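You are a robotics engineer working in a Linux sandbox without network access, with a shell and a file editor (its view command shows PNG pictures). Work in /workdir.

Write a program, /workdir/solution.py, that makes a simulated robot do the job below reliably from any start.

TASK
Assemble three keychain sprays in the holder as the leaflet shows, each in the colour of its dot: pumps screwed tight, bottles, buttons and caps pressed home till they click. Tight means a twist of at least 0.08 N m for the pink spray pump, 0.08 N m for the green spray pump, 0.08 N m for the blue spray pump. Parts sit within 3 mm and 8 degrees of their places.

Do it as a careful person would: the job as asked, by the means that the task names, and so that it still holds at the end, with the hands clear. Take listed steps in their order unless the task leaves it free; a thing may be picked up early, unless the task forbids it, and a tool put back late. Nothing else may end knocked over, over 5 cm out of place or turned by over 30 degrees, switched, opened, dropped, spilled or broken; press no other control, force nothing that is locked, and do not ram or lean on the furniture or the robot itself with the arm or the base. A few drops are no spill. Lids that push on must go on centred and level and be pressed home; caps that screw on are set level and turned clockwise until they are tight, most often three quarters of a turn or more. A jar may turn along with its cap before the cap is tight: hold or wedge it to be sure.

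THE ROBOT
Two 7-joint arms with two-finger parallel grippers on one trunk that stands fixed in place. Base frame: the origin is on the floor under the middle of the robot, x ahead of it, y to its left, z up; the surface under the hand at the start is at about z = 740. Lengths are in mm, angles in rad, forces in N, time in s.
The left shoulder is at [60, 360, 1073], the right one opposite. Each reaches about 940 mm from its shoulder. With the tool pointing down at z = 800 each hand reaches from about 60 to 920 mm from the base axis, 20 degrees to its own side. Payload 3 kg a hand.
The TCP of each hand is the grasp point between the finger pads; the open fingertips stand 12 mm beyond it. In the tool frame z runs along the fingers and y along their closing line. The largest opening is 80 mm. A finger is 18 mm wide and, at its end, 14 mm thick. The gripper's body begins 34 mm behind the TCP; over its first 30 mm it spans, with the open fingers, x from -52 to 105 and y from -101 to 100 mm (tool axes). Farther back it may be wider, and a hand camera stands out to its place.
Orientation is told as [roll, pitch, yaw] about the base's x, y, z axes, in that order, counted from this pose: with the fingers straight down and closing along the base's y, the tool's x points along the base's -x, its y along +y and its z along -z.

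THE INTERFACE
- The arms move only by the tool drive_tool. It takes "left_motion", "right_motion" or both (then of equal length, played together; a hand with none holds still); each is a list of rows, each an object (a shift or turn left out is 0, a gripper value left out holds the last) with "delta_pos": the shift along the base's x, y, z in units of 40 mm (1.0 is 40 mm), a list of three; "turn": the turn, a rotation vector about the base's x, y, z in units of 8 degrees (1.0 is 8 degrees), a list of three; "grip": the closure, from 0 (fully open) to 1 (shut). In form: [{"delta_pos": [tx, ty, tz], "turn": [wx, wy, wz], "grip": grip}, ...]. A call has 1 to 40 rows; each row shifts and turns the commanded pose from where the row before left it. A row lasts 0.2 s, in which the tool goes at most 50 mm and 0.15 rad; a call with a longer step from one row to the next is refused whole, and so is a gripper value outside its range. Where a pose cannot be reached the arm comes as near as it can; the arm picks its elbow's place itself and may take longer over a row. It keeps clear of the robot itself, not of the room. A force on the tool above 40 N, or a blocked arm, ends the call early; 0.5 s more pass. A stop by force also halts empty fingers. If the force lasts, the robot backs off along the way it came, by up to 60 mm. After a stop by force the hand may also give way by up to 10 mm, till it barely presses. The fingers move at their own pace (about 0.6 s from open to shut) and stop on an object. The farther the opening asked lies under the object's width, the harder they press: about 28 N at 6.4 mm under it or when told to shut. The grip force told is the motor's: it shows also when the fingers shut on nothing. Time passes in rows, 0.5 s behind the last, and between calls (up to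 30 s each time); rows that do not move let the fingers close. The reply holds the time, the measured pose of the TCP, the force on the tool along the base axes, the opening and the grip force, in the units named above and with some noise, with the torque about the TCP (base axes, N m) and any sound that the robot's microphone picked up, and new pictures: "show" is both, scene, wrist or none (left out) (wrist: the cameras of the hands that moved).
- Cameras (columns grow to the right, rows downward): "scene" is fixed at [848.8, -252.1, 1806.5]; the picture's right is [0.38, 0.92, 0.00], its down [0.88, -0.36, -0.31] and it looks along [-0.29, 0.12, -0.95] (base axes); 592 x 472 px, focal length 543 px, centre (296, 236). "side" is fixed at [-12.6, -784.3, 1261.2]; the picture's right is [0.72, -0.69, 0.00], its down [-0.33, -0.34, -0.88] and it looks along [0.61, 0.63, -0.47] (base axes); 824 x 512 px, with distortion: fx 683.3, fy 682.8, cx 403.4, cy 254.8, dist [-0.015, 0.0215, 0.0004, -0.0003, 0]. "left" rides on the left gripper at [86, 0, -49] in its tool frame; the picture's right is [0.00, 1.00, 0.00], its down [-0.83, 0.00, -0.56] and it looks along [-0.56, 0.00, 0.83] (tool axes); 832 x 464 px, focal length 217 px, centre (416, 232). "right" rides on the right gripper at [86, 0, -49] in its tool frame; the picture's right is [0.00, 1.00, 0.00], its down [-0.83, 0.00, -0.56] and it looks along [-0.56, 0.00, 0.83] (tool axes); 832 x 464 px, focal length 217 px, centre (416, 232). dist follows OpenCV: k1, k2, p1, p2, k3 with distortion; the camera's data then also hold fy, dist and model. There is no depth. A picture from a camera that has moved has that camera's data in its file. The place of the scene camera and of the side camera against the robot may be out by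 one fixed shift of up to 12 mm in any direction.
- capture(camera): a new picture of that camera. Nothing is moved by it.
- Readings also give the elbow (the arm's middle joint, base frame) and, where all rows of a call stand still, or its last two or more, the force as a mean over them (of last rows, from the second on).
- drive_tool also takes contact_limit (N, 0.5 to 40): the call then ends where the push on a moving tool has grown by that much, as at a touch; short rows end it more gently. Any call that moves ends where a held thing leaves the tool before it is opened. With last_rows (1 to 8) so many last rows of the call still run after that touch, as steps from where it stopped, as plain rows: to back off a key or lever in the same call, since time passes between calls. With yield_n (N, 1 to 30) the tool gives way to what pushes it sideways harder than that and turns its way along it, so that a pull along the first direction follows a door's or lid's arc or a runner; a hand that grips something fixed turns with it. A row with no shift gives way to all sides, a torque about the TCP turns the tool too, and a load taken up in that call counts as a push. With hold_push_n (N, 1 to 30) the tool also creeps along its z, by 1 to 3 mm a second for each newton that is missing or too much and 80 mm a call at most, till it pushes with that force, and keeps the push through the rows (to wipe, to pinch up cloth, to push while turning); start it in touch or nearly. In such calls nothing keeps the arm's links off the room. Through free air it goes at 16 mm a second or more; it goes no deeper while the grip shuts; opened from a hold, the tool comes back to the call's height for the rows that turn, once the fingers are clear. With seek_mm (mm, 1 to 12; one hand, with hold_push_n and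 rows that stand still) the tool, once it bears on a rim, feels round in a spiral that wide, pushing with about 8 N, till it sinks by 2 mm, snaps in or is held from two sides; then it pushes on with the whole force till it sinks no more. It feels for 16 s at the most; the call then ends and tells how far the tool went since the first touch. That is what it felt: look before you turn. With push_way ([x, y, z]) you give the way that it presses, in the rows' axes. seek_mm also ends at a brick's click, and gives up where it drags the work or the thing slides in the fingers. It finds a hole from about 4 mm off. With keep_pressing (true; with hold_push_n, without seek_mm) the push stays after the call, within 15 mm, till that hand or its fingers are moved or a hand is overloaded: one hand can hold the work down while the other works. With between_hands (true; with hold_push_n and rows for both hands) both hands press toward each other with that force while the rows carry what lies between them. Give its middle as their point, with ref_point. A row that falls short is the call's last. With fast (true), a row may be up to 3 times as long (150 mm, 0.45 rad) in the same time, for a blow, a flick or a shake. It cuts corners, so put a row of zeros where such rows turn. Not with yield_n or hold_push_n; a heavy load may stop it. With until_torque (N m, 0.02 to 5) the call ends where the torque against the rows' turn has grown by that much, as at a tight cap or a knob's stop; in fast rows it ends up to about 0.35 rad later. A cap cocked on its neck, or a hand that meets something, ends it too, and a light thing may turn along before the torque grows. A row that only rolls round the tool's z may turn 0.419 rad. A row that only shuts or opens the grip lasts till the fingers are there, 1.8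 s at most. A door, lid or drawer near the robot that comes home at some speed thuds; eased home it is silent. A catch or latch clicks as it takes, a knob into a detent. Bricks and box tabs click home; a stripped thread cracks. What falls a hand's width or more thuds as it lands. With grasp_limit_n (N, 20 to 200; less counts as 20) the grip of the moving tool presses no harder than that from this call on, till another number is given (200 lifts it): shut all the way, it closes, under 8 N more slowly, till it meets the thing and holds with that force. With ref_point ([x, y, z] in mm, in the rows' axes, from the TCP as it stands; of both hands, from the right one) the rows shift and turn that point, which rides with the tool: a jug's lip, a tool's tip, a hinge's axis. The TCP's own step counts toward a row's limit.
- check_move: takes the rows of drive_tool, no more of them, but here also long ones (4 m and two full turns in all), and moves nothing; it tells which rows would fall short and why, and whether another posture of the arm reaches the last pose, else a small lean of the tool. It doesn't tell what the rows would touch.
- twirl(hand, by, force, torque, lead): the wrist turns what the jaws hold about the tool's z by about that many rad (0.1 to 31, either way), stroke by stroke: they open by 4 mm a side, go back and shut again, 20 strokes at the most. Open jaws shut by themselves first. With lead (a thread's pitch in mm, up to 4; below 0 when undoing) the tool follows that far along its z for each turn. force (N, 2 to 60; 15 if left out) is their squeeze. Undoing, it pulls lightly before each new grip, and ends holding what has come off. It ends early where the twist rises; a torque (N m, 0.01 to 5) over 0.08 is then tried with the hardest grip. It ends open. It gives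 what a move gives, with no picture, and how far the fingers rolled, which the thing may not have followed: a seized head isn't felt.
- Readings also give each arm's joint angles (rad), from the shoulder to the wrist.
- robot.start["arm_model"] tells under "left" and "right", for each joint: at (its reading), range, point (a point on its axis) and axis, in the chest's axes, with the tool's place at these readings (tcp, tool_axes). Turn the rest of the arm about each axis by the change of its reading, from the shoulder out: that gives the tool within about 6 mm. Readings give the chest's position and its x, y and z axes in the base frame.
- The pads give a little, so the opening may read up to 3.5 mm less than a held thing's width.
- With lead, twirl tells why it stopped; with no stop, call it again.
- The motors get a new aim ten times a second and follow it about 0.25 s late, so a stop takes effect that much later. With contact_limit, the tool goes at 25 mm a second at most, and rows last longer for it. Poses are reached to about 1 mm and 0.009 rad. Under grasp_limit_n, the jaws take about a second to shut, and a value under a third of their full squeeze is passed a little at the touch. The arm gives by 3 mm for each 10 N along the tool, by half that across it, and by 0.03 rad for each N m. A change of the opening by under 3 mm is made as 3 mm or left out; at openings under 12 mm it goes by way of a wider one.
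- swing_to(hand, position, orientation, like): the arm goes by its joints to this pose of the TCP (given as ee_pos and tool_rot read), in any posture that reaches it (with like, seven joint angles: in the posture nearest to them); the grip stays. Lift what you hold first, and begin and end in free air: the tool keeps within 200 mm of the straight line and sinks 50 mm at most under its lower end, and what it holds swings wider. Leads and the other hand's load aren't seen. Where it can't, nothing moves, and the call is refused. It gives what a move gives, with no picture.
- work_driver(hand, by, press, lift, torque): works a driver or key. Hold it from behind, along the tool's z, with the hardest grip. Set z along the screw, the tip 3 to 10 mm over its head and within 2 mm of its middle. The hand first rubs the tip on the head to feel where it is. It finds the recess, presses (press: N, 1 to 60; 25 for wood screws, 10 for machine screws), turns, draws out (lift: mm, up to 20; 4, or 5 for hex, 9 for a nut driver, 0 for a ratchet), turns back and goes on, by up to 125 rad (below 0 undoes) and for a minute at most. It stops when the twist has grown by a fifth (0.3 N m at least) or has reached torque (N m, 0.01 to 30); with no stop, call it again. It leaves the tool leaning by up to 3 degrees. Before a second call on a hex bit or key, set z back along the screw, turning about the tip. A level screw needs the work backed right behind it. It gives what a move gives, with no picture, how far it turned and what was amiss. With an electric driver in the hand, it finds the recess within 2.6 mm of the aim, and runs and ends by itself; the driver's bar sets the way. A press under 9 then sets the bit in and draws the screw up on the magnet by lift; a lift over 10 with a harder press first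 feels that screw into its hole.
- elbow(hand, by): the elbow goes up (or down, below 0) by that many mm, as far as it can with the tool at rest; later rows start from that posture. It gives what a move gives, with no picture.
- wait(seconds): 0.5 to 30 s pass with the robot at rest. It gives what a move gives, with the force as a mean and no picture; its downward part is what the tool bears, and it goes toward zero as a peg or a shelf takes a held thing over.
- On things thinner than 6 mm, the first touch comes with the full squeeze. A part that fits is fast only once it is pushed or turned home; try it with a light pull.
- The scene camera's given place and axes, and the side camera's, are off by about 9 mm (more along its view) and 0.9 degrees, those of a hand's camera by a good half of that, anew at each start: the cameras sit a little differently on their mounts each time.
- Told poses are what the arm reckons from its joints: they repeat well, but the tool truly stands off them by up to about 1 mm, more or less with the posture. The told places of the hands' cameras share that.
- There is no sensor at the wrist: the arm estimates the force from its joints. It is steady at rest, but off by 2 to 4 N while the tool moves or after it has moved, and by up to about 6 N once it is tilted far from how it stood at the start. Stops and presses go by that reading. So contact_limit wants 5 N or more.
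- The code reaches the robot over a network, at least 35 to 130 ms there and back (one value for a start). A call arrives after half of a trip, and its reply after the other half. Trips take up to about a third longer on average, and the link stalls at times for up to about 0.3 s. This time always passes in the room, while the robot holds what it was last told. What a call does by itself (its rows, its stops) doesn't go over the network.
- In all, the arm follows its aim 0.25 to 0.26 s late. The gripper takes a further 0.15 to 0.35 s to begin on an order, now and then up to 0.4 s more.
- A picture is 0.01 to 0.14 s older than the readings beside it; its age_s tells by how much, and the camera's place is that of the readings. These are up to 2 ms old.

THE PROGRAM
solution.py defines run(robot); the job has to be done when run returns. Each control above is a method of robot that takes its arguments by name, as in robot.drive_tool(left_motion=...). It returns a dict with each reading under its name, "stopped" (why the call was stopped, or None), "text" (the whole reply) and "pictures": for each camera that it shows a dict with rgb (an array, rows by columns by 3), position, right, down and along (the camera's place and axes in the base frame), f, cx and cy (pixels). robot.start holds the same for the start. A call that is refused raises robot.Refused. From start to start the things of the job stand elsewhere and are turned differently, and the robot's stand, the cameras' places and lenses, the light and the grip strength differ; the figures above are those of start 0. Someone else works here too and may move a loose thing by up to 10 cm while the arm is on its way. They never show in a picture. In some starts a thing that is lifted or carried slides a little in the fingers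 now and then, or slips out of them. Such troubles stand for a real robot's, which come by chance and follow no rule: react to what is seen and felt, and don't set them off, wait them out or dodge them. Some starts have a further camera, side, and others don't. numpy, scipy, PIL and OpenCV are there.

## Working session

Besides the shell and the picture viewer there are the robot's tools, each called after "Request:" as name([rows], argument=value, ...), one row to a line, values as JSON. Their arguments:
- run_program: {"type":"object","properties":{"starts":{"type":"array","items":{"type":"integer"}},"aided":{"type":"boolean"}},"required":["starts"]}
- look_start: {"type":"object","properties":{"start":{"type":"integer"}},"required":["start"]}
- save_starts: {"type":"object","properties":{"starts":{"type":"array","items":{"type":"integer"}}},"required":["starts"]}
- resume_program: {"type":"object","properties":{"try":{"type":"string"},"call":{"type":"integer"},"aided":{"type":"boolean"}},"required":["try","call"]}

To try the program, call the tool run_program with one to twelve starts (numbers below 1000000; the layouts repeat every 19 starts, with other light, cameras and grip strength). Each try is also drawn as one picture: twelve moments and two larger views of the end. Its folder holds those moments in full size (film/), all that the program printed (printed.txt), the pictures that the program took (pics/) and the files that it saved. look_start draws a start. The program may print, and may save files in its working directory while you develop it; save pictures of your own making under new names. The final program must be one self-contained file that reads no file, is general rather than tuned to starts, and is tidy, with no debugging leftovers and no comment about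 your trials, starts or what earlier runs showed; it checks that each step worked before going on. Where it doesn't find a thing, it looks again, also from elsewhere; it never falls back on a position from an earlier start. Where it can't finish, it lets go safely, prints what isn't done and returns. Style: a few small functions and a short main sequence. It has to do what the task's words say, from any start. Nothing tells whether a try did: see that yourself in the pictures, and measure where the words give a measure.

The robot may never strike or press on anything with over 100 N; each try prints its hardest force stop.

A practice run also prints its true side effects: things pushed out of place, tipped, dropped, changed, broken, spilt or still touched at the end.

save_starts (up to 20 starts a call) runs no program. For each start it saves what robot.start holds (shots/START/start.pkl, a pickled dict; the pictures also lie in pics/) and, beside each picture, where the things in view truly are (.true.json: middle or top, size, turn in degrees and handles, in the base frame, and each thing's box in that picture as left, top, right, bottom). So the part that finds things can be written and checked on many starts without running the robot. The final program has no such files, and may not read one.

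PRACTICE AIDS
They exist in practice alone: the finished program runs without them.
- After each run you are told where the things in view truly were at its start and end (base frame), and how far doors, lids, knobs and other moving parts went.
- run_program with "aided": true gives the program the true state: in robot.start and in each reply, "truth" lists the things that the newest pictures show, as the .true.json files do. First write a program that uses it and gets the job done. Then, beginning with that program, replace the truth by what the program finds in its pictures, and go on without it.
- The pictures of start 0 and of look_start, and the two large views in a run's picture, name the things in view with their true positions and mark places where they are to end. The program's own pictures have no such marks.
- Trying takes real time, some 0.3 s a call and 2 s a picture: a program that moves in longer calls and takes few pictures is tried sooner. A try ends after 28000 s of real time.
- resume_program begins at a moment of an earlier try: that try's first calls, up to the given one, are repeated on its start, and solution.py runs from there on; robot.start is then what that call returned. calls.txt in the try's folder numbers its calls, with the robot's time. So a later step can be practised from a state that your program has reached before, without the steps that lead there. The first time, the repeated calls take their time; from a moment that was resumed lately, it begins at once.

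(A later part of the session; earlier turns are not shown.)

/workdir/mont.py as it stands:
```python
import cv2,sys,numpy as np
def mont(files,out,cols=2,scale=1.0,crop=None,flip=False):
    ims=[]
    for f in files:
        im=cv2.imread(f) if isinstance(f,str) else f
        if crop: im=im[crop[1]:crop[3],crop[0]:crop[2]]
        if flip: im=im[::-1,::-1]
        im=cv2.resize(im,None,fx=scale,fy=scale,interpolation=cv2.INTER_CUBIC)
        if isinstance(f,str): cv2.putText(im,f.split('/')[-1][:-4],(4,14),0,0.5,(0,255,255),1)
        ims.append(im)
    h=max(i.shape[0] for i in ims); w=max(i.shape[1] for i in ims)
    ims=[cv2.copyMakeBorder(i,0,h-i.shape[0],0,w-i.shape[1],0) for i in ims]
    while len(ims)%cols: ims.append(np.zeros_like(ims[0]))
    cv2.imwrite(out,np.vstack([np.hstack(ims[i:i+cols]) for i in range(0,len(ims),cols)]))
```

```bash
cd /workdir && cat src/g_look.py src/h_work.py
```

```text
# ------------------------------------------------------------------ looking closely

def resting(kind, T):
    """The pose, turned about the part's middle, in which it would lie still on a level surface."""
    ways = [spin(z=round(heading(T[2]) / 90) * 90 if kind.square else heading(T[2]))[:3, 0]] * (kind is not COLLAR)
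    ways += [(0, 0, 1)] * (kind is not PUMP) + [(0, 0, -1)] * (kind not in (PUMP, BOTTLE))
    up = T[:3, :3] @ max(ways, key=T[2, :3].dot)
    axis = np.cross(up, (0, 0, 1))
    return pose(T[:3, 3], axis / (norm(axis) + 1e-9) * angle(up, (0, 0, 1))) @ shift(*-T[:3, 3]) @ T


def settle(bench, part, views):
    """Fit the part to the views as lying flat on the mat or the table, where it nearly does."""
    kind = part.kind
    if not kind.square and abs(part.pose[2, 2]) < 0.8:
        part.pose = part.pose @ spin(z=heading(part.pose[2]))
    level = resting(kind, part.pose)
    if norm(turn_between(part.pose, level)) < min(12, 4 + 50 / kind.solids[0].half[2]):
        bottom = apply(level, corners(kind.solids[0]))[:, 2].min()
        drop = min([bottom - s.pose[2, 3] - s.half[2] for s in bench.floor], key=abs)
        part.pose = shift(z=-drop * (drop < 3)) @ level
        fit(part, views, bench.round(part), slack=(9, 9, 0.01 if drop < 3 else 9, 0.01, 0.01, 9), reaches=(4, 3))


def viewpoints(arm, part, views):
    """Poses of the tool from which its camera has a close view of the part that is unlike those taken; best first."""
    middle = part.pose[:3, 3]
    points, blockers = apply(part.pose, corners(part.kind.solids[0])[::3]), [s for _, s in arm.bench.round(part)]
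    options = []
    for yaw, height, back in product(range(0, 360, 20), (40, 70, 100, 135), (0, 45, -45)):
        tool = shift(*middle) @ spin(z=yaw) @ shift(-back, 0, height + part.kind.width / 2) @ DOWN
        way = (tool @ arm.mount)[:3, 3] - middle
        alike = sum(np.exp(-(angle(way, view.eye - middle) / 50) ** 2) for view in views)
        hidden = in_the_way(points, middle + way, blockers).any(0).mean()
        options.append((norm(way) / 50 + 3 * alike + 4 * hidden + arm.bother(tool) + (back < 0), tool))
    return [tool for _, tool in sorted(options, key=first)]


def side_views(arm):
    """A picture by the other arm of the held part, from the side on which a swivel in the fingers shows; or none."""
    other, lower_end, views = arm.bench.other(arm), apply(arm.tool @ inv(arm.hold), (0, 0, -20)), []
    tools = [shift(*lower_end) @ spin(z=heading(arm.tool[:3, 1]) + side + aside) @ shift(-back, 0, height) @ spin(y=-lean) @ DOWN
             for back, height, lean in ((170, 45, 25), (200, 70, 25), (250, 70, 0)) for aside in (25, -25, 0) for side in (0, 180)]
    with suppress(NoWay):
        views.append(view_from(other, sorted(tools, key=lambda tool: other.side * (lower_end - tool[:3, 3])[1] > 20)))
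    other.park()
    return views


def is_there(bench, part, views):
    """Whether the part's colour shows where the views see the inside of its main piece."""
    points, blockers = apply(part.pose, 0.75 * corners(part.kind.solids[0])), [s for _, s in bench.round(part)]
    labels = np.concatenate([view.labels_at(view.project(points))[view.sees(points, blockers)] for view in views])
    return len(labels) < 10 or np.mean(labels == COLOURS.index(part.colour)) > 0.55


def aligned(bench, part, view):
    """The part's pose, shifted across a view till it matches that one picture."""
    others, part = bench.round(part), Part(part.kind, part.colour, part.pose)
    fit(part, [view], others, slack=(1, 1, 0.1, 0.1, 0.1, 0.1), axes=view.camera[:3, :3], reaches=(3, 3))
    return part.pose


def hollow(bench, part, views):
    """How sure the views are (-1 to 1) that a cup's dark, open end is where its pose has it, and not at its other end."""
    end, hole, lip = part.kind.mouth
    ring = spin(z=np.arange(0, 360, 30))[:, :3, 0]
    ring /= np.abs(ring).max(1, keepdims=True) ** (0.8 * part.kind.square)
    total = weight = 0
    hollow.raw = []
    for view, sign in product(views, (1, -1)):
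        T = aligned(bench, part, view)
        points = apply(T, np.array([ring * r + (0, 0, sign * end) for r in (lip, hole, 0.65 * hole, 0.3 * hole)]))
        facing = np.cos(np.radians(angle(view.eye - points[0].mean(0), sign * end * T[:3, 2])))
        if facing > 0.4 and view.sees(points.reshape(-1, 3), [s for _, s in bench.round(part)]).all():
            light = np.log(view.sample(view.project(points)).mean(-1) + 8)
            darker = np.quantile(light[0], 0.3) - np.quantile(light[1:], 0.12)
            hollow.raw.append(round(float(sign * darker), 2))
            total += sign * facing * np.clip(darker / 0.13 - 1, -1, 1)
            weight += facing
    return total / (weight + 0.5)


def nozzle(bench, part, view):
    """How far from the button's x its pale nozzle shows in a view, and how well the view faces it (0 if it isn't seen)."""
    T = aligned(bench, part, view)
    turns = heading(apply(inv(T), view.eye)) + np.arange(-70, 71, 2)
    rich = view.richness(apply(T @ spin(z=turns), [(6.5, 0, z) for z in (1.2, 2, 2.8, -1.5, -2.2, -3)]), part.colour)
    plain = np.quantile(rich, 0.7)
    paler = np.clip(rich[:, 3:].mean(1), 0, plain) - np.clip(rich[:, :3].mean(1), 0, plain)
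    paler = ndimage.uniform_filter1d(paler / plain, 3)
    spots = ndimage.label(paler > 0.5 * paler.max())[0]
    spot = spots == spots[np.argmax(paler)]
    turn = np.average(turns[spot], weights=np.maximum(paler[spot] - 0.5 * paler.max(), 1e-9))
    nozzle.info = round(paler.max(), 2)
    return turn, (paler.max() > 0.5 and not spot[[0, -1]].any()) * np.cos(np.radians(turn - turns.mean()))


def locate(bench, part, views):
    """Fit the part to close views, and tell whether it is there."""
    middle, starts = part.pose[:3, 3], [part.pose]
    if part.kind in (BUTTON, CAP):
        starts += [shift(*middle)] + [pose(middle, (0, 0, yaw)) @ spin(y=90) for yaw in range(0, 180, 30)]
    share, part.pose = max([trial(part, T, views, bench.round(part)) for T in starts], key=first)
    part.share = share
    settle(bench, part, views)
    return share > 0.4 and is_there(bench, part, views)


def orient(arm, part, views):
    """Settle which end of a cup is its top, and where an upright button's nozzle points; tell whether that is sure."""
    bench = arm.bench
    while part.kind.mouth:
        sure = hollow(bench, part, views)
        part.pose = part.pose @ spin(x=180 * (sure < 0))
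        if abs(sure) > 0.4:
            if part.kind is not BUTTON or part.pose[2, 2] < 0.7:
                break
            turn, seen = max((nozzle(bench, part, view) for view in views), key=itemgetter(1))
            if seen:
                part.pose = part.pose @ spin(z=turn)
                break
        if len(views) == 7:
            return False
        views.append(view_from(arm, viewpoints(arm, part, views)))
        if not locate(bench, part, views):
            raise Trouble(f'the {part} has been moved')
    return True


def inspect(arm, part):
    """Measure from close by how the part lies, following it if it has been moved, and return the views."""
    bench = arm.bench
    bench.other(arm).park()
    for _ in range(2):
        views = []
        for _ in range(2):
            views.append(view_from(arm, viewpoints(arm, part, views)))
        if locate(bench, part, views):
            return views
        part.pose = None
        search(bench, views)
        if part.pose is None:
            break
    raise Trouble(f'the {part} is not where it was')


def measure_hold(arm, views):
    """Measure how the part sits in the fingers, in which it may have slid or swivelled; tell how far it has moved."""
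    kind, tool, others, results = arm.part.kind, arm.tool, arm.bench.round(arm.part), []
    for view in views:
        view.hand = view.hand + moved(tool, fingers(arm.width))
    ray = apply(inv(tool), views[0].eye) - inv(arm.hold)[:3, 3]
    axes = (tool @ spin(y=np.degrees(np.arctan2(ray[0], ray[2]))))[:3, :3]
    for swivel, sunk in product((0, 12, -12, 24, -24), (0, 6)):
        held = Part(kind, arm.part.colour, tool @ shift(z=sunk) @ spin(y=swivel) @ inv(arm.hold))
        if kind is COLLAR:
            held.pose = variants(held, views, others)[0][0]
        share = fit(held, views, others, (4, 0.8, 4 if views[1:] else 0.6, 0.2, 2, 0.2), axes, (9, 7, 5, 3, 3))
        results.append((share - abs(swivel) / 200 - sunk / 150, held.pose))
    share, held.pose = max(results, key=first)
    if share < 0.2:
        raise Trouble(f'the {held} does not show in the hand')
    if kind is PUMP and arm.width > 2 * TUBE and views[1:]:
        middle = held.pose[:3, 3]
        poses = pose(middle, np.outer(np.arange(-15, 15.5, 0.5), tool[:3, 1])) @ shift(*-middle) @ held.pose
        scores = tube_scores([(views[-1], [], [])], middle, poses[:, :3, 2])
        plain = np.flatnonzero(scores > 0.85 * scores.max())
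        measure_hold.tube = scores.round(2)
        held.pose = poses[int(np.median(plain))] if scores.max() > 0.3 else held.pose
    if kind is COLLAR:
        fit(held, views, others, (0.5, 0.5, 0.5, 0.2, 0.2, 9), tool[:3, :3], (4, 3))
    points, before = hull(*kind.solids), arm.hold
    slide = norm(apply(held.pose, points) - apply(tool @ inv(arm.hold), points), axis=1).max()
    if slide < 3 and not views[1:]:
        held.pose = tool @ inv(arm.hold)
    if kind is BUTTON and not views[1:]:
        turn, seen = nozzle(arm.bench, held, views[0])
        held.pose = held.pose @ spin(z=turn * (seen > 0))
    arm.hold = inv(held.pose) @ tool
    measure_hold.info = share, arm.hold, before
    return slide


# ------------------------------------------------------------------ handling a part

def close_in(arm, goal):
    """Bring the open hand round a part, gently, and give up if it meets something on the way."""
    arm.line(goal @ shift(z=-APPROACH + 12))
    arm.line(goal, 25, contact_limit=7)
    if norm((arm.tool - goal)[:3, 3]) > 3.5:
        raise Trouble(f'the {arm.name} hand met something')


def take(arm, part, grasp, views):
    """Pick the part up, after a last look from just over it."""
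    bench = arm.bench
    bench.other(arm).park()
    arm.grip(grasp.opening)
    arm.swing(part.pose @ grasp.reach @ shift(z=-APPROACH))
    view = arm.look()
    if not is_there(bench, part, [view]):
        raise Trouble(f'the {part} has been moved')
    settle(bench, part, views + [view])
    tool = part.pose @ grasp.reach
    way = way_out(bench, part, tool, grasp.hold, min(grasp.opening, part.kind.width))
    close_in(arm, tool)
    width = TUBE if grasp.use == 'pass' and part.kind is PUMP else part.kind.width
    x, _, z = apply(inv(tool), arm.tool[:3, 3])
    arm.pinch(part, grasp.hold @ shift(x, 0, z), *((0, grasp.opening - 5) if grasp.use == 'move' else (width, width)))
    for T in way or [tool @ shift(z=-APPROACH)]:
        arm.line(T, 70)


def hand_over(giver):
    """Pass the held part to the other hand, which takes it from its top."""
    part, taker = giver.part, giver.bench.other(giver)
    for _ in range(3):
        place = meeting(giver, part, giver.hold)
        if place is None:
            raise Trouble(f'there is no room to pass the {part} on')
        give, hold = place
        giver.swing(give)
        taker.grip(part.kind.width + 10)
        taker.swing(give @ inv(giver.hold) @ hold @ shift(z=-APPROACH - 10))
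        if measure_hold(giver, [giver.look(), taker.look()]) < 5:
            break
        taker.park()
    hold = (meeting(giver, part, giver.hold) or place)[1]
    goal = giver.tool @ inv(giver.hold) @ hold
    close_in(taker, goal)
    taker.pinch(part, hold @ shift(z=(inv(goal) @ taker.tool)[2, 3]), part.kind.width, part.kind.width)
    giver.let_go()
    for arm in giver, taker:
        arm.line(arm.tool @ shift(z=-APPROACH))
    giver.park()
    return taker


def handy(bench, part, where):
    """Whether the part, lying so, could be taken squarely when its turn comes and the stacks have grown."""
    poses = [other.pose for other in bench.parts]
    for other in bench.parts:
        if KINDS.index(other.kind) <= KINDS.index(part.kind):
            other.pose = where if other is part else bench.seat(other)
    plan = choose(bench, part, [grasp for grasp in square_options(bench, part) if grasp.cost < 5])
    for other, T in zip(bench.parts, poses):
        other.pose = T
    return plan is not None


def free_places(arm):
    """Poses in which the held part could rest on the mat, the roomiest first."""
    bench, kind = arm.bench, arm.part.kind
    spots = apply(bench.holder, np.mgrid[-130:50:15, -360:361:15, -19:-18].reshape(3, -1).T)
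    tall = bench.screens + [s for part in bench.parts for s in moved(bench.seat(part), part.kind.solids)]
    merit = (np.minimum(distance(spots + (0, 0, 10), bench.things()), 70) + 0.4 * np.minimum(distance(spots, tall), 110)
             - 0.04 * np.abs(spots[:, 1] - arm.side * 170))
    attitudes = [resting(kind, T @ inv(arm.hold)) for T in (arm.tool, DOWN)] + [spin(y=45) @ DOWN @ inv(arm.hold)]
    for attitude in attitudes:
        attitude[:3, 3] = 0
        points, left = apply(attitude, skin(kind.solids, 3)), merit.copy()
        lifted = shift(*-(points.min(0) + points.max(0))[:2] / 2, -points[:, 2].min()) @ attitude
        for _ in range(6 * ((attitude @ arm.hold)[2, 2] < -0.55)):
            spot = spots[np.argmax(left)]
            left[norm(spots - spot, axis=1) < 50] = -np.inf
            poses = shift(*spot) @ spin(z=np.arange(0, 360, 30)) @ lifted
            yield from sorted(poses, key=lambda T: arm.bother(T @ arm.hold) - 0.5 * T[0, 2])


def has_room(arm, where):
    """Whether the held part can be lowered straight to a pose, and the hand then be drawn back."""
    way, things, opening = shift(z=np.arange(1, 57, 11)) @ where, arm.bench.things(), min(arm.width + 12, 80)
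    return (gap_to(apply(way, skin(arm.part.kind.solids, 5)), things).min() > 12 and
            room(way @ arm.hold, opening, things) > 7 and can_reach(arm, arm.part, way[0] @ arm.hold, opening))


def set_down(arm):
    """Put the held part on a free spot, if possible one from which it can be taken well."""
    bench, part, hold = arm.bench, arm.part, arm.hold
    places = list(islice((T for T in free_places(arm) if has_room(arm, T)), 16))
    if not places:
        raise Trouble(f'there is no room to put the {part} down')
    where = next((T for T in places if handy(bench, part, T)), places[0])
    arm.swing(shift(z=55) @ where @ hold)
    arm.line(shift(z=20) @ where @ hold)
    lower(arm, where @ hold, 1.5)
    part.pose = arm.tool @ inv(hold)
    arm.let_go()
    arm.line(arm.tool @ shift(z=-APPROACH))


def pick(bench, part, squarely=True):
    """Measure the part and take it, or else a neighbour that is in the way: the arm, and what its grasp is good for."""
    arm = bench.nearest_arms(part)[0]
    views = inspect(arm, part)
    plan = squarely and orient(arm, part, views) and choose(bench, part, square_options(bench, part))
    plan = plan or choose(bench, part, loose_options(bench, part))
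    if plan:
        take(plan[0], part, plan[1], views)
        return plan[0], plan[1].use
    loose = [other for other in bench.parts if other is not part and not other.fitted and other.pose is not None]
    if not (squarely and loose):
        raise Trouble(f'there is no way to take the {part}')
    return pick(bench, min(loose, key=lambda other: distance(part.pose[None, :3, 3], other.solids())[0]), False)


def fetch(bench, part):
    """Get the part into a hand that holds it from its top, and return that arm."""
    for _ in range(5):
        arm, use = pick(bench, part)
        if use == 'pass':
            arm = hand_over(arm)
        if use == 'fit' or use == 'pass' and part.kind is not BUTTON:
            return arm
        set_down(arm)
    raise Trouble(f'the {part} could not be brought upright')


# ------------------------------------------------------------------ fitting a part

TORQUE = 0.14       # N m, well over what counts as tight
PITCH, THREAD = 3, 6


def lower(arm, goal, beyond=5):
    """Lower the hand till it touches, and tell how far over the goal it then is."""
    if (arm.tool - goal)[2, 3] < 14 or not arm.line(shift(z=12) @ goal, 25, contact_limit=6):
        arm.line(shift(z=-beyond) @ goal, 10, contact_limit=6)
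    return (arm.tool - goal)[2, 3]


def feel_in(arm, goal):
    """Lower the part onto its seat; where it lands on a rim, feel round, then try a little aside. Tell whether it is on."""
    clicks = arm.bench.clicks

    def is_on():
        return (arm.tool - goal)[2, 3] < arm.part.kind.rim or arm.bench.clicks > clicks

    if lower(arm, goal) < 30 and not is_on():
        arm.drive([{}] * 3, hold_push_n=8, seek_mm=4)
    for x, y in ((1.7, 0), (-1.7, 0), (0, 1.7), (0, -1.7), (3.4, 0), (-3.4, 0)):
        if not is_on():
            aim = shift(*goal[:2, :2] @ (x, y)) @ goal
            arm.line(shift(z=4) @ arm.tool, 30)
            arm.line(shift(z=(arm.tool - aim)[2, 3]) @ aim, 30)
            lower(arm, aim)
    return is_on()


def put_on(arm):
    """Bring the held part over its stack, see how it sits in the fingers, and lower it on."""
    bench, part = arm.bench, arm.part
    stack = [s for other in bench.parts if other.fitted and other.colour == part.colour for s in other.solids()]
    rise = hull(bench.fixtures[0], *stack)[:, 2].max() - hull(*moved(bench.seat(part), part.kind.solids))[:, 2].min()

    def goal():
        seat = best_seat(arm, part, arm.hold)
        if seat is None:
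            raise Trouble(f'the {part} cannot be brought to its seat')
        return seat @ arm.hold

    arm.swing(shift(z=rise + 35) @ goal())
    for _ in range(2):
        measure_hold(arm, [arm.look()] + (side_views(arm) if part.kind in (BOTTLE, PUMP) else []))
        arm.swing(shift(z=rise + 12) @ (aim := goal()))
        if feel_in(arm, aim):
            return
        arm.line(shift(z=rise + 35) @ aim, 60)
    raise Trouble(f'the {part} does not go on')


def press(arm, clicks, pushes):
    """Push down harder and harder till there has been a click, and tell whether there has."""
    for push in pushes:
        if arm.bench.clicks <= clicks:
            arm.drive([{}] * 6, hold_push_n=push, push_way=[0, 0, -1])
    return arm.bench.clicks > clicks


def press_with_fingertips(arm, part, clicks):
    """Press a part that the grip could not push home, and tell whether it has clicked or is right down."""
    top = hull(*part.solids())[:, 2].max()
    goal = shift(*part.pose[:2, 3], top + 12) @ spin(z=heading(-arm.tool[:3, 0])) @ DOWN
    arm.grip(0)
    arm.line(shift(z=15) @ goal)
    lower(arm, goal)
    home = press(arm, clicks, (16, 24, 32)) or (arm.tool - goal)[2, 3] < 1
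    arm.line(shift(z=45) @ goal)
    return home


def screw_tight(arm, part):
    """Grip the pump anew, upright, turn it till the twist is there, and tell whether it has come down its thread."""
    goal = shift(*part.pose[:2, 3], part.pose[2, 3] + part.kind.tips + 12) @ spin(z=heading(-arm.tool[:3, 0])) @ DOWN
    arm.line(shift(z=THREAD) @ goal, 30)
    for _ in range(3):
        reply = arm.call('twirl', hand=arm.name, by=15, force=20, torque=TORQUE, lead=PITCH)
        if reply['stopped']:
            return 'twist' in reply['stopped'] and (arm.tool - goal)[2, 3] < THREAD / 2
    return False


def sits_well(arm, part):
    """Whether the part shows on its seat, and a collar's ring toward the dot; it is given the pose that shows."""
    bench, seat, view = arm.bench, part.pose, arm.look()
    if not is_there(bench, part, [view]):
        raise Trouble(f'the {part} is not on its seat')
    if part.kind is COLLAR:
        part.pose = variants(part, [view], [])[0][0]
        fit(part, [view], bench.round(part), slack=(1, 1, 0.1, 0.1, 0.1, 9), reaches=(4, 3))
    return angle(part.pose[:3, 0], seat[:3, 0]) < 5


def fit_part(arm):
    """Put the held part on its stack and make it fast."""
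    part, clicks = arm.part, arm.bench.clicks
    put_on(arm)
    fast = not part.kind.clicks or press(arm, clicks, (12, 18, 24, 28))
    arm.let_go()
    part.pose = arm.bench.seat(part)
    if part.kind is PUMP:
        fast = screw_tight(arm, part)
    arm.line(shift(z=50) @ arm.tool)
    if not (fast or part.kind.clicks and press_with_fingertips(arm, part, clicks)):
        raise Trouble(f'the {part} is not fast')
    part.fitted = sits_well(arm, part)


# ------------------------------------------------------------------ the job

def back_off(arm):
    """Free the hand: draw it back along its fingers, put down what it holds, and park it."""
    if arm.part is None and arm.width < 12:
        arm.grip(14)
    if room([arm.tool], arm.width, arm.bench.obstacles(arm), 30) < 30:
        arm.line(arm.tool @ shift(z=-APPROACH - 15), 60)
    if arm.part:
        set_down(arm)
    arm.park()


def next_step(bench):
    """Clear one part out of a corner that the stacks would shut, or else fit the next one."""
    loose = [part for part in bench.parts if not part.fitted]
    due = [part for part in loose if part.kind is loose[0].kind and part.pose is not None]
    if not due:
        raise Trouble(f'the {loose[0]} was not found')
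    for part in loose:
        if part.pose is not None and part.chances:
            part.chances -= 1
            if not handy(bench, part, part.pose):
                set_down(pick(bench, part, squarely=False)[0])
            part.chances = 0
    part = next((part for part in due if choose(bench, part, square_options(bench, part))), due[0])
    fit_part(fetch(bench, part))


def attempt(bench, step, *arguments):
    try:
        step(*arguments)
    except (Trouble, bench.robot.Refused) as trouble:
        print(f'Trouble: {trouble}')


def assemble(bench):
    survey(bench)
    for _ in range(2 * len(bench.parts)):
        if not all(part.fitted for part in bench.parts):
            next_step(bench)


def run(robot):
    bench = Bench(robot)
    for _ in range(20):
        attempt(bench, assemble, bench)
        for arm in sorted(bench.arms, key=lambda arm: arm.part is not None):
            attempt(bench, back_off, arm)
        if all(part.fitted for part in bench.parts):
            return
    print('Not done:', ', '.join(str(part) for part in bench.parts if not part.fitted))
```

```bash
cd /workdir && cat t_full.py dev_log.py mk.sh offl.py sub.py; ls; ls runs | tail -20
```

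```text
import sys as _sys
_run = run
_TN={'bumper':'bottle bumper','bottle':'mini bottle','collar':'key ring collar','pump':'spray pump','button':'spray button','cap':'dust cap'}
_TC={'bumper':[0,0,0],'bottle':[0,0,9.5],'collar':[12.5,0,0],'pump':[0,0,-25],'button':[0,0,0],'cap':[0,0,0]}
_G={'truth':{}}
def _ev(*a):
    print(f"{_G['r'].n:4d} {_G['r'].t:6.0f}", *a, file=_G['ev'], flush=True)
def _f(v,n=1): return '['+' '.join(f'{x:.{n}f}' for x in np.ravel(v))+']'
def _err(p,T):
    t=_G['truth'].get(p.colour+' '+_TN[p.kind.name])
    if t is None or T is None: return ''
    s=f"err {_f(apply(T,_TC[p.kind.name])-t['centre'])} tilt {angle(T[:3,2],(0,0,1)):.0f}/{t.get('tilt')}"
    if p.kind.faces_dot: s+=f" yaw {np.degrees(np.arctan2(T[1,0],T[0,0])):.0f}/{t.get('yaw')}"
    return s
_put=Logged.put
def _put2(s,name,kw,r):
    for t in r.get('truth',[]): _G['truth'][t['name']]=t
    _put(s,name,kw,r)
    if name!='start' and 'text' in r:
        for l in r['text'].split('\n'):
            if 'heard' in l: _ev('      ',l)
        if r.get('stopped'): _ev('      stopped:',r['stopped'][:70])
Logged.put=_put2
_look=Arm.look
def _look2(arm):
    v=_look(arm); f=_sys._getframe(1); tags=[]; part=None
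    while f and len(tags)<8:
        tags.append(f.f_code.co_name)
        if part is None and isinstance(f.f_locals.get('part'),Part): part=f.f_locals['part']
        f=f.f_back
    b=arm.bench
    _pickle.dump(dict(n=_G['r'].n,tags=tags,arm=arm.name,camera=v.camera,tool=v.tool,width=arm.width,white=arm.white,part=str(part),
        holds={a.name:(str(a.part),a.hold,a.tool,a.width) for a in b.arms},poses={str(p):(p.pose,p.fitted) for p in b.parts},holder=b.holder,dots=b.dots,
        fix=arm.fix,bias=arm.bias,truth=dict(_G['truth'])),_G['lk']); _G['lk'].flush()
    return v
Arm.look=_look2
def _wrap(name,after):
    fn=globals()[name]
    def w(*a,**k):
        c=_time.process_time()
        r=fn(*a,**k)
        s=after(r,*a,**k)
        if s is not None: _ev(name,s,f'cpu {_time.process_time()-c:.1f}' if _time.process_time()-c>3 else '')
        return r
    w.__dict__=fn.__dict__
    globals()[name]=w
_wrap('survey',lambda r,b:'\n'+'\n'.join(f'         {p} {_f(p.pose[:3,3],0) if p.pose is not None else None} {_err(p,p.pose)}' for p in b.parts if not p.fitted))
_wrap('inspect',lambda r,arm,p:f'{p} {arm.name} share {p.share:.2f} {_err(p,p.pose)}')
_wrap('orient',lambda r,arm,p,v:f'{p} {r} views {len(v)} {hollow.raw} {_err(p,p.pose)}' if p.kind in (BUTTON,CAP,BUMPER) else None)
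_wrap('take',lambda r,arm,p,g,v:f'{p} {arm.name} {g.use} cost {g.cost:.1f} w {arm.width:.1f}')
_wrap('measure_hold',lambda r,arm,v:f'{arm.part} {arm.name} share {measure_hold.info[0]:.2f} d(tool) {_f((inv(measure_hold.info[2])@measure_hold.info[1])[:3,3])} {_f(turn_between(np.eye(4),inv(measure_hold.info[2])@measure_hold.info[1]))} {_err(arm.part,arm.tool@inv(arm.hold))}')
_wrap('hand_over',lambda r,g:f'{r.part} to {r.name} w {r.width:.1f}')
_wrap('set_down',lambda r,arm:f'{arm.name}')
_wrap('lower',lambda r,arm,g,*a:f'{arm.part} over {r:.1f} F {_f(arm.reading("contact_force"))}')
_wrap('feel_in',lambda r,arm,g:f'{r} {_f((arm.tool-g)[:3,3])}')
_wrap('press',lambda r,arm,c,p:f'{r} F {_f(arm.reading("contact_force"))} z {arm.tool[2,3]:.1f}')
_wrap('press_with_fingertips',lambda r,arm,p,c:f'{r}')
_wrap('screw_tight',lambda r,arm,p:f'{r} z {arm.tool[2,3]-p.pose[2,3]-8:.1f}')
_wrap('sits_well',lambda r,arm,p:None if r else f'False {_err(p,p.pose)}')
_wrap('fit_part',lambda r,arm:'DONE '+' '.join(f'{p} {_err(p,p.pose)}' for p in arm.bench.parts if p.fitted and not getattr(p,'_told',0) and not setattr(p,'_told',1)))
_init=Trouble.__init__
def _init2(s,*a):
    _init(s,*a); _ev('TROUBLE',*a)
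Trouble.__init__=_init2
def run(robot):
    _G.update(r=Logged(robot),ev=open('events.txt','w'),lk=open('looks.pkl','wb'))
    try: _run(_G['r'])
    except Exception:
        _ev(_tb.format_exc()); print(_tb.format_exc()[-600:])
    print('calls',_G['r'].n,'t',_G['r'].t)

# ---------------------------------------------------------------- development harness
import pickle as _pickle, time as _time, traceback as _tb
class Logged:
    def __init__(s, robot):
        s._r = robot; s.start = robot.start; s.Refused = robot.Refused; s.n = 0; s.t = 0
        s.f = open('calls.pkl', 'wb'); s.put('start', {}, robot.start)
    def put(s, name, kw, r):
        r = dict(r)
        if 'pictures' in r:
            r['pictures'] = {k: {**p, 'rgb': cv2.imencode('.png', np.asarray(p['rgb']), [cv2.IMWRITE_PNG_COMPRESSION, 1])[1]} for k, p in r['pictures'].items() if k != 'side'}
        _pickle.dump((name, kw, r), s.f); s.f.flush()
    def __getattr__(s, name):
        def call(**kw):
            s.n += 1
            if s.t > 1700: raise RuntimeError('dev time limit')
            try: r = getattr(s._r, name)(**kw)
            except s.Refused as e:
                s.put(name, kw, {'refused': str(e)}); raise
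            s.put(name, kw, r); s.t = r.get('time_s', s.t)
            return r
        return call
#!/bin/sh
cat /workdir/src/*.py /workdir/dev_log.py "$@" > /workdir/solution.py
import pickle,glob,sys,time,numpy as np,cv2,json
from mont import mont
np.set_printoptions(precision=2,suppress=True,linewidth=200)
SRC=''.join(open(f).read() for f in sorted(glob.glob('/workdir/src/*.py')))
open('/tmp/core.py','w').write(SRC)
exec(compile(SRC,'/tmp/core.py','exec'))
def load(d):
    out=[]
    with open(d+'/calls.pkl','rb') as f:
        while True:
            try: n,kw,r=pickle.load(f)
            except Exception: break
            out.append((n,kw,r))
    return out
def dec(p): return {**p,'rgb':cv2.imdecode(p['rgb'],1)} if p['rgb'].ndim<3 else p
class Fake:
    """kinematic stand-in"""
    class Refused(Exception): pass
    def __init__(s,start): s.start=start; s.st={**start,'text':''}; s.t=0; s.log=[]
    def swing_to(s,hand,position,orientation,like):
        dq=np.abs(np.array(like)-s.st[hand+'_joint angles']).max(); s.t+=dq/.65+.7
        s.log.append((hand,np.round(position),np.round(like,2),round(dq,2),s.st[('left' if hand=='right' else 'right')+'_joint angles']))
        s.st.update({hand+'_ee_pos':position,hand+'_tool_rot':orientation,hand+'_joint angles':like,'stopped':None}); return dict(s.st)
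    def capture(s,camera): return {'pictures':s.start['pictures']}
def truth_of(C):
    T={}
    for n,kw,r in C:
        for t in r.get('truth',[]): T[t['name']]=t
    return T
def survey_of(d):
    """bench with holder, and uncalibrated views per arm"""
    C=load(d); st=dict(C[0][2]); st['pictures']={k:dec(p) for k,p in st['pictures'].items()}
    f=Fake(st); b=Bench(f); find_holder(b); V={'left':[],'right':[]}
    for n,kw,r in C:
        if n=='capture':
            f.capture=lambda camera,r=r:{'pictures':{camera:dec(r['pictures'][camera])}}
            a=b.arms[kw['camera']=='right']; V[a.name].append(a.look())
            if len(V['right'])==6: break
    T=truth_of(C[:28]); H=np.array(T['blue key ring collar']['centre'])+[98,-275,5]
    return b,V,T,H
TN={'bumper':'bottle bumper','bottle':'mini bottle','collar':'key ring collar','pump':'spray pump','button':'spray button','cap':'dust cap'}
TC={'bumper':[0,0,0],'bottle':[0,0,9.5],'collar':[12.5,0,0],'pump':[0,0,-25],'button':[0,0,0],'cap':[0,0,0]}
def calibrated(d):
    b,V,T,H=survey_of(d)
    measure_holder(b,[V['left'],V['right']])
    return b,V['left']+V['right'],T,H
def report(p,T):
    if p.pose is None: return f'{p} MISSING'
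    t=T.get(p.colour+' '+TN[p.kind.name]); c=apply(p.pose,TC[p.kind.name]); tilt=angle(p.pose[:3,2],(0,0,1))
    e=c-t['centre'] if t else c
    return f'{str(p):13s} sh {getattr(p,"share",0):.2f} riv {getattr(p,"rival",0):.2f} flip {getattr(p,"flip",0):.2f} err {e.round(1)} tilt {tilt:.0f}/{t["tilt"] if t else "?"}'
def draw(v,solids,im=None,k=1,col=(0,255,255)):
    if im is None: im=cv2.resize(v.rgb[...,::-1],None,fx=k,fy=k,interpolation=cv2.INTER_CUBIC)
    for s in solids:
        X=corners(s)
        if apply(inv(v.camera),X)[:,2].min()<5: continue
        h=cv2.convexHull(np.float32((v.project(X)+.5)*k-.5)); cv2.polylines(im,[np.int32(np.clip(h,-9000,9000)*16)],True,col,1,cv2.LINE_AA,4)
    return im
def crop(v,X,r,k,solids=(),sol2=()):
    u,w=v.project(X); import copy
    c=copy.copy(v); c.centre=v.centre-[int(u)-r,int(w)-r]
    c.rgb=cv2.warpAffine(v.rgb,np.float32([[1,0,r-int(u)],[0,1,r-int(w)]]),(2*r,2*r))
    return draw(c,sol2,draw(c,solids,k=k),k,(0,0,255))
class Run:
    def __init__(s,d):
        s.d=d=d if d.startswith('runs') else 'runs/'+d; s.C=load(d); s.L={}
        with open(d+'/looks.pkl','rb') as f:
            while True:
                try: l=pickle.load(f)
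                except Exception: break
                s.L[l['n']]=l
    def view(s,n):
        l=s.L[n]; v=View(dec(s.C[n][2]['pictures'][l['arm']]),l['white']); v.camera,v.tool=l['camera'],l['tool']
        v.hand=moved(v.tool,PALM[:1]+fingers(l['width'])); return v
    def bench(s,n):
        l=s.L[n]; st=dict(s.C[0][2]); st['pictures']={k:dec(p) for k,p in st['pictures'].items()}
        for c in s.C[:n]: st.update({k:v for k,v in c[2].items() if k!='pictures'})
        b=Bench(Fake(dict(s.C[0][2],pictures=st['pictures']))); b.readings.update(st); b.robot.st.update(st); b.set_holder(l['holder']); b.dots=l['dots']; b.P={str(p):p for p in b.parts}
        for p in b.parts: p.pose,p.fitted=l['poses'][str(p)]
        for a in b.arms:
            m=[x for x in s.L.values() if x['arm']==a.name and x['white'] is not None]
            if m: a.fix,a.bias,a.white=m[0]['fix'],m[0]['bias'],m[0]['white']
            a.part=b.P.get(l['holds'][a.name][0]); a.hold=l['holds'][a.name][1]
        return b
    def truth(s,n,name):
        c,k=name.split(); return s.L[n]['truth'].get(c+' '+TN[k])
    def find(s,tag,part=''): return [n for n,l in s.L.items() if tag in l['tags'] and part in l['part']]
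def grid(ims,cols,path='/tmp/v.png'):
    h=max(i.shape[0] for i in ims); w=max(i.shape[1] for i in ims); G=np.zeros((h*-(-len(ims)//cols),w*cols,3),np.uint8)
    for k,i in enumerate(ims): G[k//cols*h:k//cols*h+i.shape[0],k%cols*w:k%cols*w+i.shape[1]]=i
    cv2.imwrite(path,G)
def outl(v,part,r,k,labels=False):
    X=part.pose[:3,3]; im=crop(v,X,r,k); u,w=np.int_(v.project(X)); o=np.array([u-r,w-r])
    if labels:
        lab=cv2.warpAffine(np.uint8(v.labels==COLOURS.index(part.colour)),np.float32([[1,0,-o[0]],[0,1,-o[1]]]),(2*r,2*r))
        cs,_=cv2.findContours(cv2.resize(lab,None,fx=k,fy=k,interpolation=cv2.INTER_NEAREST),cv2.RETR_LIST,cv2.CHAIN_APPROX_NONE); cv2.drawContours(im,cs,-1,(255,255,255),1)
    _,px,_=outline(v,[apply(part.pose,sh) for sh in part.kind.shapes])
    for p in px: cv2.circle(im,tuple(np.int_((p-o+.5)*k-.5)),1,(0,255,255),-1)
    return im
def sub(path,*pairs):
    s=open(path).read()
    for a,b in zip(pairs[::2],pairs[1::2]):
        assert s.count(a)==1,(path,a,s.count(a)); s=s.replace(a,b)
    open(path,'w').write(s)
def between(path,a,b,new):
    s=open(path).read(); i=s.index(a); j=s.index(b,i) if b else len(s)
    open(path,'w').write(s[:i]+new+s[j:])
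body.py
cal0.py
cal_s0.pkl
cl.py
dev_log.py
ev.sh
lib0.py
meas.py
mk.sh
mont.py
offl.py
pics
runs
shots
show_truth.py
solution.py
src
src_013
start0
sub.py
t1.py
t10.py
t11.py
t12.py
t13.py
t14.py
t15.py
t16.py
t17.py
t18.py
t19.py
t2.py
t20.py
t21.py
t22.py
t23.py
t24.py
t25.py
t26.py
t27.py
t28.py
t29.py
t3.py
t30.py
t31.py
t32.py
t33.py
t4.py
t5.py
t6.py
t7.py
t8.py
t9.py
t_full.py
t_hand.py
t_survey.py
v
012_start23
012_start26
012_start31
012_start35
013_start19
013_start20
013_start23
013_start26
013_start29
013_start31
013_start34
013_start35
014_start38
014_start39
014_start42
014_start45
014_start48
014_start53
014_start54
014_start56
```

```bash
cd /workdir && cat t9.py t28.py t31.py t1.py; cat ev.sh cl.py
```

```text
# kinematic dry run of the whole job
import offl
from offl import *
from t5 import scene
from multiprocessing import Pool
import traceback
def one(s):
    out=[]; b=scene(s); f=b.robot; f.t=0
    def drive_tool(left_motion=None,right_motion=None,**k):
        arm=b.arms[left_motion is None]; rows=left_motion or right_motion; T=inv(arm.bias)@arm.tool; h=arm.name
        for r in rows:
            T=pose(T[:3,3]+40*np.array(r.get('delta_pos',(0,0,0))),8*np.array(r.get('turn',(0,0,0.))))@shift(*-T[:3,3])@T
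            if 'grip' in r: f.st[h+'_grip_width']=80*(1-r['grip']); f.t+=.8
            f.t+=.2
        f.t+=.7
        q=arm.joints.solve(T,arm.reading('joint angles')[None])
        if len(q): f.st[h+'_joint angles']=q[0]
        else: out.append(f'   line IK fails {h} {arm.part} {arm.reading("joint angles")} '+' '.join(x.name for x in traceback.extract_stack()[-6:]))
        f.st.update({h+'_ee_pos':T[:3,3],h+'_tool_rot':Rotation.from_matrix((T@DOWN)[:3,:3]).as_euler('xyz'),'stopped':None})
        return dict(f.st)
    f.drive_tool=drive_tool
    class V: pass
    def look(arm):
        v=V(); v.eye=(arm.tool@arm.mount)[:3,3]; v.hand=[]; return v
    offl.Arm.look=look
    def pinch(arm,part,hold,least,most):
        w=max(least,min(most,part.kind.width))-1
        f.st[arm.name+'_grip_width']=b.readings[arm.name+'_grip_width']=w
        arm.part,arm.hold,arm.held_width,part.pose=part,hold,w,None
    offl.Arm.pinch=pinch
    def lower(arm,goal,beyond=5): arm.line(goal,15); return 0
    offl.lower=lower; offl.locate=offl.orient=offl.is_there=offl.press=offl.screw_tight=offl.sits_well=lambda *a:True
    offl.settle=offl.measure_hold=lambda *a:0
    seq=[]; SV=[]; _sv=offl.side_views
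    def sv(arm):
        r=_sv(arm); SV.append(round(norm(r[0].eye-arm.tool[:3,3])) if r else None); return r
    offl.side_views=sv
    if not hasattr(offl,'_take'): offl._take=offl.take
    def take(arm,part,g,v): seq.append(f'{part.colour[0]}{part.kind.name[:3]}:{arm.name[0]}{g.use[0]}'); offl._take(arm,part,g,v)
    offl.take=take
    t0=time.process_time(); cleared=set()
    try:
        while not all(p.fitted for p in b.parts): next_step(b)
        for a in b.arms: back_off(a)
    except Trouble as e: out.append('   TROUBLE '+str(e)+' @ '+' > '.join(x.name for x in traceback.extract_tb(e.__traceback__))+' '+str(seq[-1:]))
    except Exception: out.append(traceback.format_exc())
    F=[]
    for h,_,q,_,qo in f.log:
        a=b.arms[h=='right']; pa=a.joints.forward(np.array([q]))[1][0]; pb=b.other(a).joints.forward(np.array([qo]))[1][0]
        F.append(norm(np.linspace(pa[3],pa[5],12)[:,None]-np.linspace(pb[3],pb[5],12)[None],axis=2).min())
    out.append(f'   forearms {np.sort(F)[:10].round()} side {SV}')
    return '\n'.join([f'--- L{s%19} cpu {time.process_time()-t0:.0f} sim {f.t:.0f} picks {len(seq)} '+' '.join(x for x in seq if x[-1]=='m')]+out)
if __name__=='__main__':
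    S=[int(a) for a in sys.argv[1:]] or range(19,38)
    with Pool(2,maxtasksperchild=1) as P:
        for o in P.imap(one,S): print(o,flush=True)
# dots seen in put_on / sits_well views, against the seated bumpers' truth
from offl import *
from collections import defaultdict
S=defaultdict(list)
for d in sorted(glob.glob('runs/'+sys.argv[1]+'*')):
    R=Run(d); out=[]
    for n in sorted(R.find('fit_part')):
        b=R.bench(n); v=R.view(n); l=R.L[n]
        tag='sits' if 'sits_well' in l['tags'] else 'side' if 'side_views' in l['tags'] else 'own'
        bl=[s for p in b.parts for s in p.solids()[:len(p.kind.shapes)]]+[s for a in b.arms for s in a.body()[len(PALM):]]
        v.hand=v.hand+bl
        e=[]
        for c in COLOURS:
            X=apply(b.holder,b.dots[c]); px=dot_pixel(v,c,X,12)
            if px is not None: e.append((v.on_level(px,X[2])-X)[:2])
        B=[np.array(R.truth(n,c+' bumper')['centre'][:2])-b.seat(b.P[c+' bumper'])[:2,3] for c in COLOURS if b.P[c+' bumper'].fitted]
        kind=l['part'].split()[-1]
        S[tag,kind].append((len(e),*(np.mean(e,0)-np.mean(B,0) if e and len(B)==3 else (np.nan,np.nan))))
for k,v in sorted(S.items()):
    v=np.array(v); print(k,'dots',np.bincount(np.int_(v[:,0]),minlength=4),'mean',np.nanmean(v[:,1:],0),'sd',np.nanstd(v[:,1:],0),'max',np.nanmax(np.abs(v[:,1:])))
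# unevenness of a cap's ends
from offl import *
from multiprocessing import Pool
def one(d):
    R=Run(d); out=[]; s=d[-2:]
    for n,l in sorted(R.L.items()):
        if 'cap' not in l['part'] or 'pick' not in l['tags'] or 'take' in l['tags']: continue
        nx=next((m for m in sorted(R.L) if m>n and 'take' in R.L[m]['tags']),None)
        if nx is None or R.L[nx]['part']!=l['part']: continue
        b=R.bench(nx); p=b.P[l['part']]; v=R.view(n)
        lying=abs(p.pose[2,2])<.5
        if lying and d[5:8]=='014': p.pose=p.pose@spin(x=180*(s in('42','45','53')))
        elif not lying:
            down=(s=='53' and n>860) or (s=='45' and 780<n<920)
            p.pose=shift(*p.pose[:3,3])@spin(x=180*down)
        T=aligned(b,p,v); ring=spin(z=np.arange(0,360,15))[:,:3,0]
        for sign in (1,-1):
            pts=apply(T,np.array([ring*r+(0,0,-12*sign) for r in np.arange(1,8.1,1)]))
            facing=np.cos(np.radians(angle(v.eye-pts[0].mean(0),-sign*T[:3,2])))
            if facing>.4 and v.sees(pts.reshape(-1,3),[x for _,x in b.round(p)]).all():
                L=np.log(v.sample(v.project(pts)).mean(-1)+8)
                sm=np.log(cv2.GaussianBlur(v.rgb.astype(np.float32),(0,0),1).mean(-1)+8); px=np.float32(v.project(pts)); L2=cv2.remap(sm,px,None,cv2.INTER_LINEAR)
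                out.append((('lying' if lying else 'stand'),'open' if sign>0 else 'shut',s,n,facing,norm(v.eye-T[:3,3]),np.diff(np.quantile(L[:7],(.1,.9)))[0],L2[:7].std()))
    return out
if __name__=='__main__':
  with Pool(2,maxtasksperchild=1) as P: O=sum(P.map(one,sorted(glob.glob('runs/01[24]*'))),[])
  for k in product(('lying','stand'),('open','shut')):
    X=[o for o in O if o[:2]==k]
    if k[0]=='lying': print(k,' | '.join(f'{o[2]}:{o[3]} f{o[4]:.2f} d{o[5]:.0f} {o[6]:.2f} {o[7]:.3f}' for o in X))
    else: print(k,len(X),np.quantile([o[6] for o in X],(0,.1,.5,.75,.9,1)),np.quantile([o[7]*10 for o in X],(0,.1,.5,.75,.9,1)))
from offl import *
from multiprocessing import Pool
def dirof(s): return f'runs/{"009" if s<29 else "010"}_start{s}'
def one(s):
    b,V,T,H=calibrated(dirof(s))
    t0=time.process_time(); search(b,V); out=[f'--- {s} (layout {s%19}) cpu {time.process_time()-t0:.1f}']
    for p in b.parts:
        t=T.get(p.colour+' '+TN[p.kind.name])
        bad=p.pose is None or p.share<0.48 or (t and norm(apply(p.pose,TC[p.kind.name])-t['centre'])>3.2) or p.rival>p.share-0.08
        if bad: out.append(report(p,T))
    pickle.dump([(str(p),p.pose) for p in b.parts],open(f'/tmp/found{s}.pkl','wb'))
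    return '\n'.join(out)
if __name__=='__main__':
    S=[int(a) for a in sys.argv[1:]] or range(19,38)
    with Pool(2) as P:
        for o in P.imap(one,S): print(o)
#!/bin/sh
# ev.sh run from to
grep -v '^         ' runs/$1/events.txt | grep -v 'stopped: stopped in row.*force on the tool changed' | grep -v -E 'press_home True|feel_in True| survey $' | awk -v a=${2:-0} -v b=${3:-99999} '$1>=a && $1<=b' | sed 's/  */ /g' | cut -c1-140
from offl import *
C=load('runs/'+sys.argv[1])
for i in range(int(sys.argv[2]),int(sys.argv[3])+1):
    n,kw,r=C[i]
    h=kw.get('hand') or kw.get('camera') or ('left' if 'left_motion' in kw else 'right')
    if n=='capture': print(i,'capture',h); continue
    s=f"{i} {n[:5]} {h[0]}"
    if n=='swing_to': s+=f" to {np.round(kw['position'])} {np.degrees(kw['orientation']).round()}"
    elif n=='drive_tool':
        m=kw[h+'_motion']; s+=f" {len(m)}r "+(f"grip {80*(1-m[0]['grip']):.0f}" if 'grip' in m[0] else str((np.array(m[0].get('delta_pos',(0,0,0)))*40*len(m)).round(1)))+' '+' '.join(f'{k[:7]}={v}' for k,v in kw.items() if 'motion' not in k and k!='push_way')
    if 'refused' in r: print(s,'REF'); continue
    s+=f" -> {np.round(r[h+'_ee_pos'],1)} {np.degrees(r[h+'_tool_rot']).round()} F{np.round(r[h+'_contact_force'])} w{r[h+'_grip_width']:.1f}"
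    if len(sys.argv)>4:
        t=[t for t in r.get('truth',[]) if all(w in t['name'] for w in sys.argv[4].split())]
        if t: s+=f" T{np.int_(t[0]['centre'])} t{t[0].get('tilt')} y{t[0].get('yaw')}"
    s+=' STOP'*bool(r['stopped'])+' '.join(l for l in r['text'].split('\n') if 'heard' in l)
    print(' '.join(s.split()).replace('. ',' ').replace('.]',']').replace('[ ','['))
```

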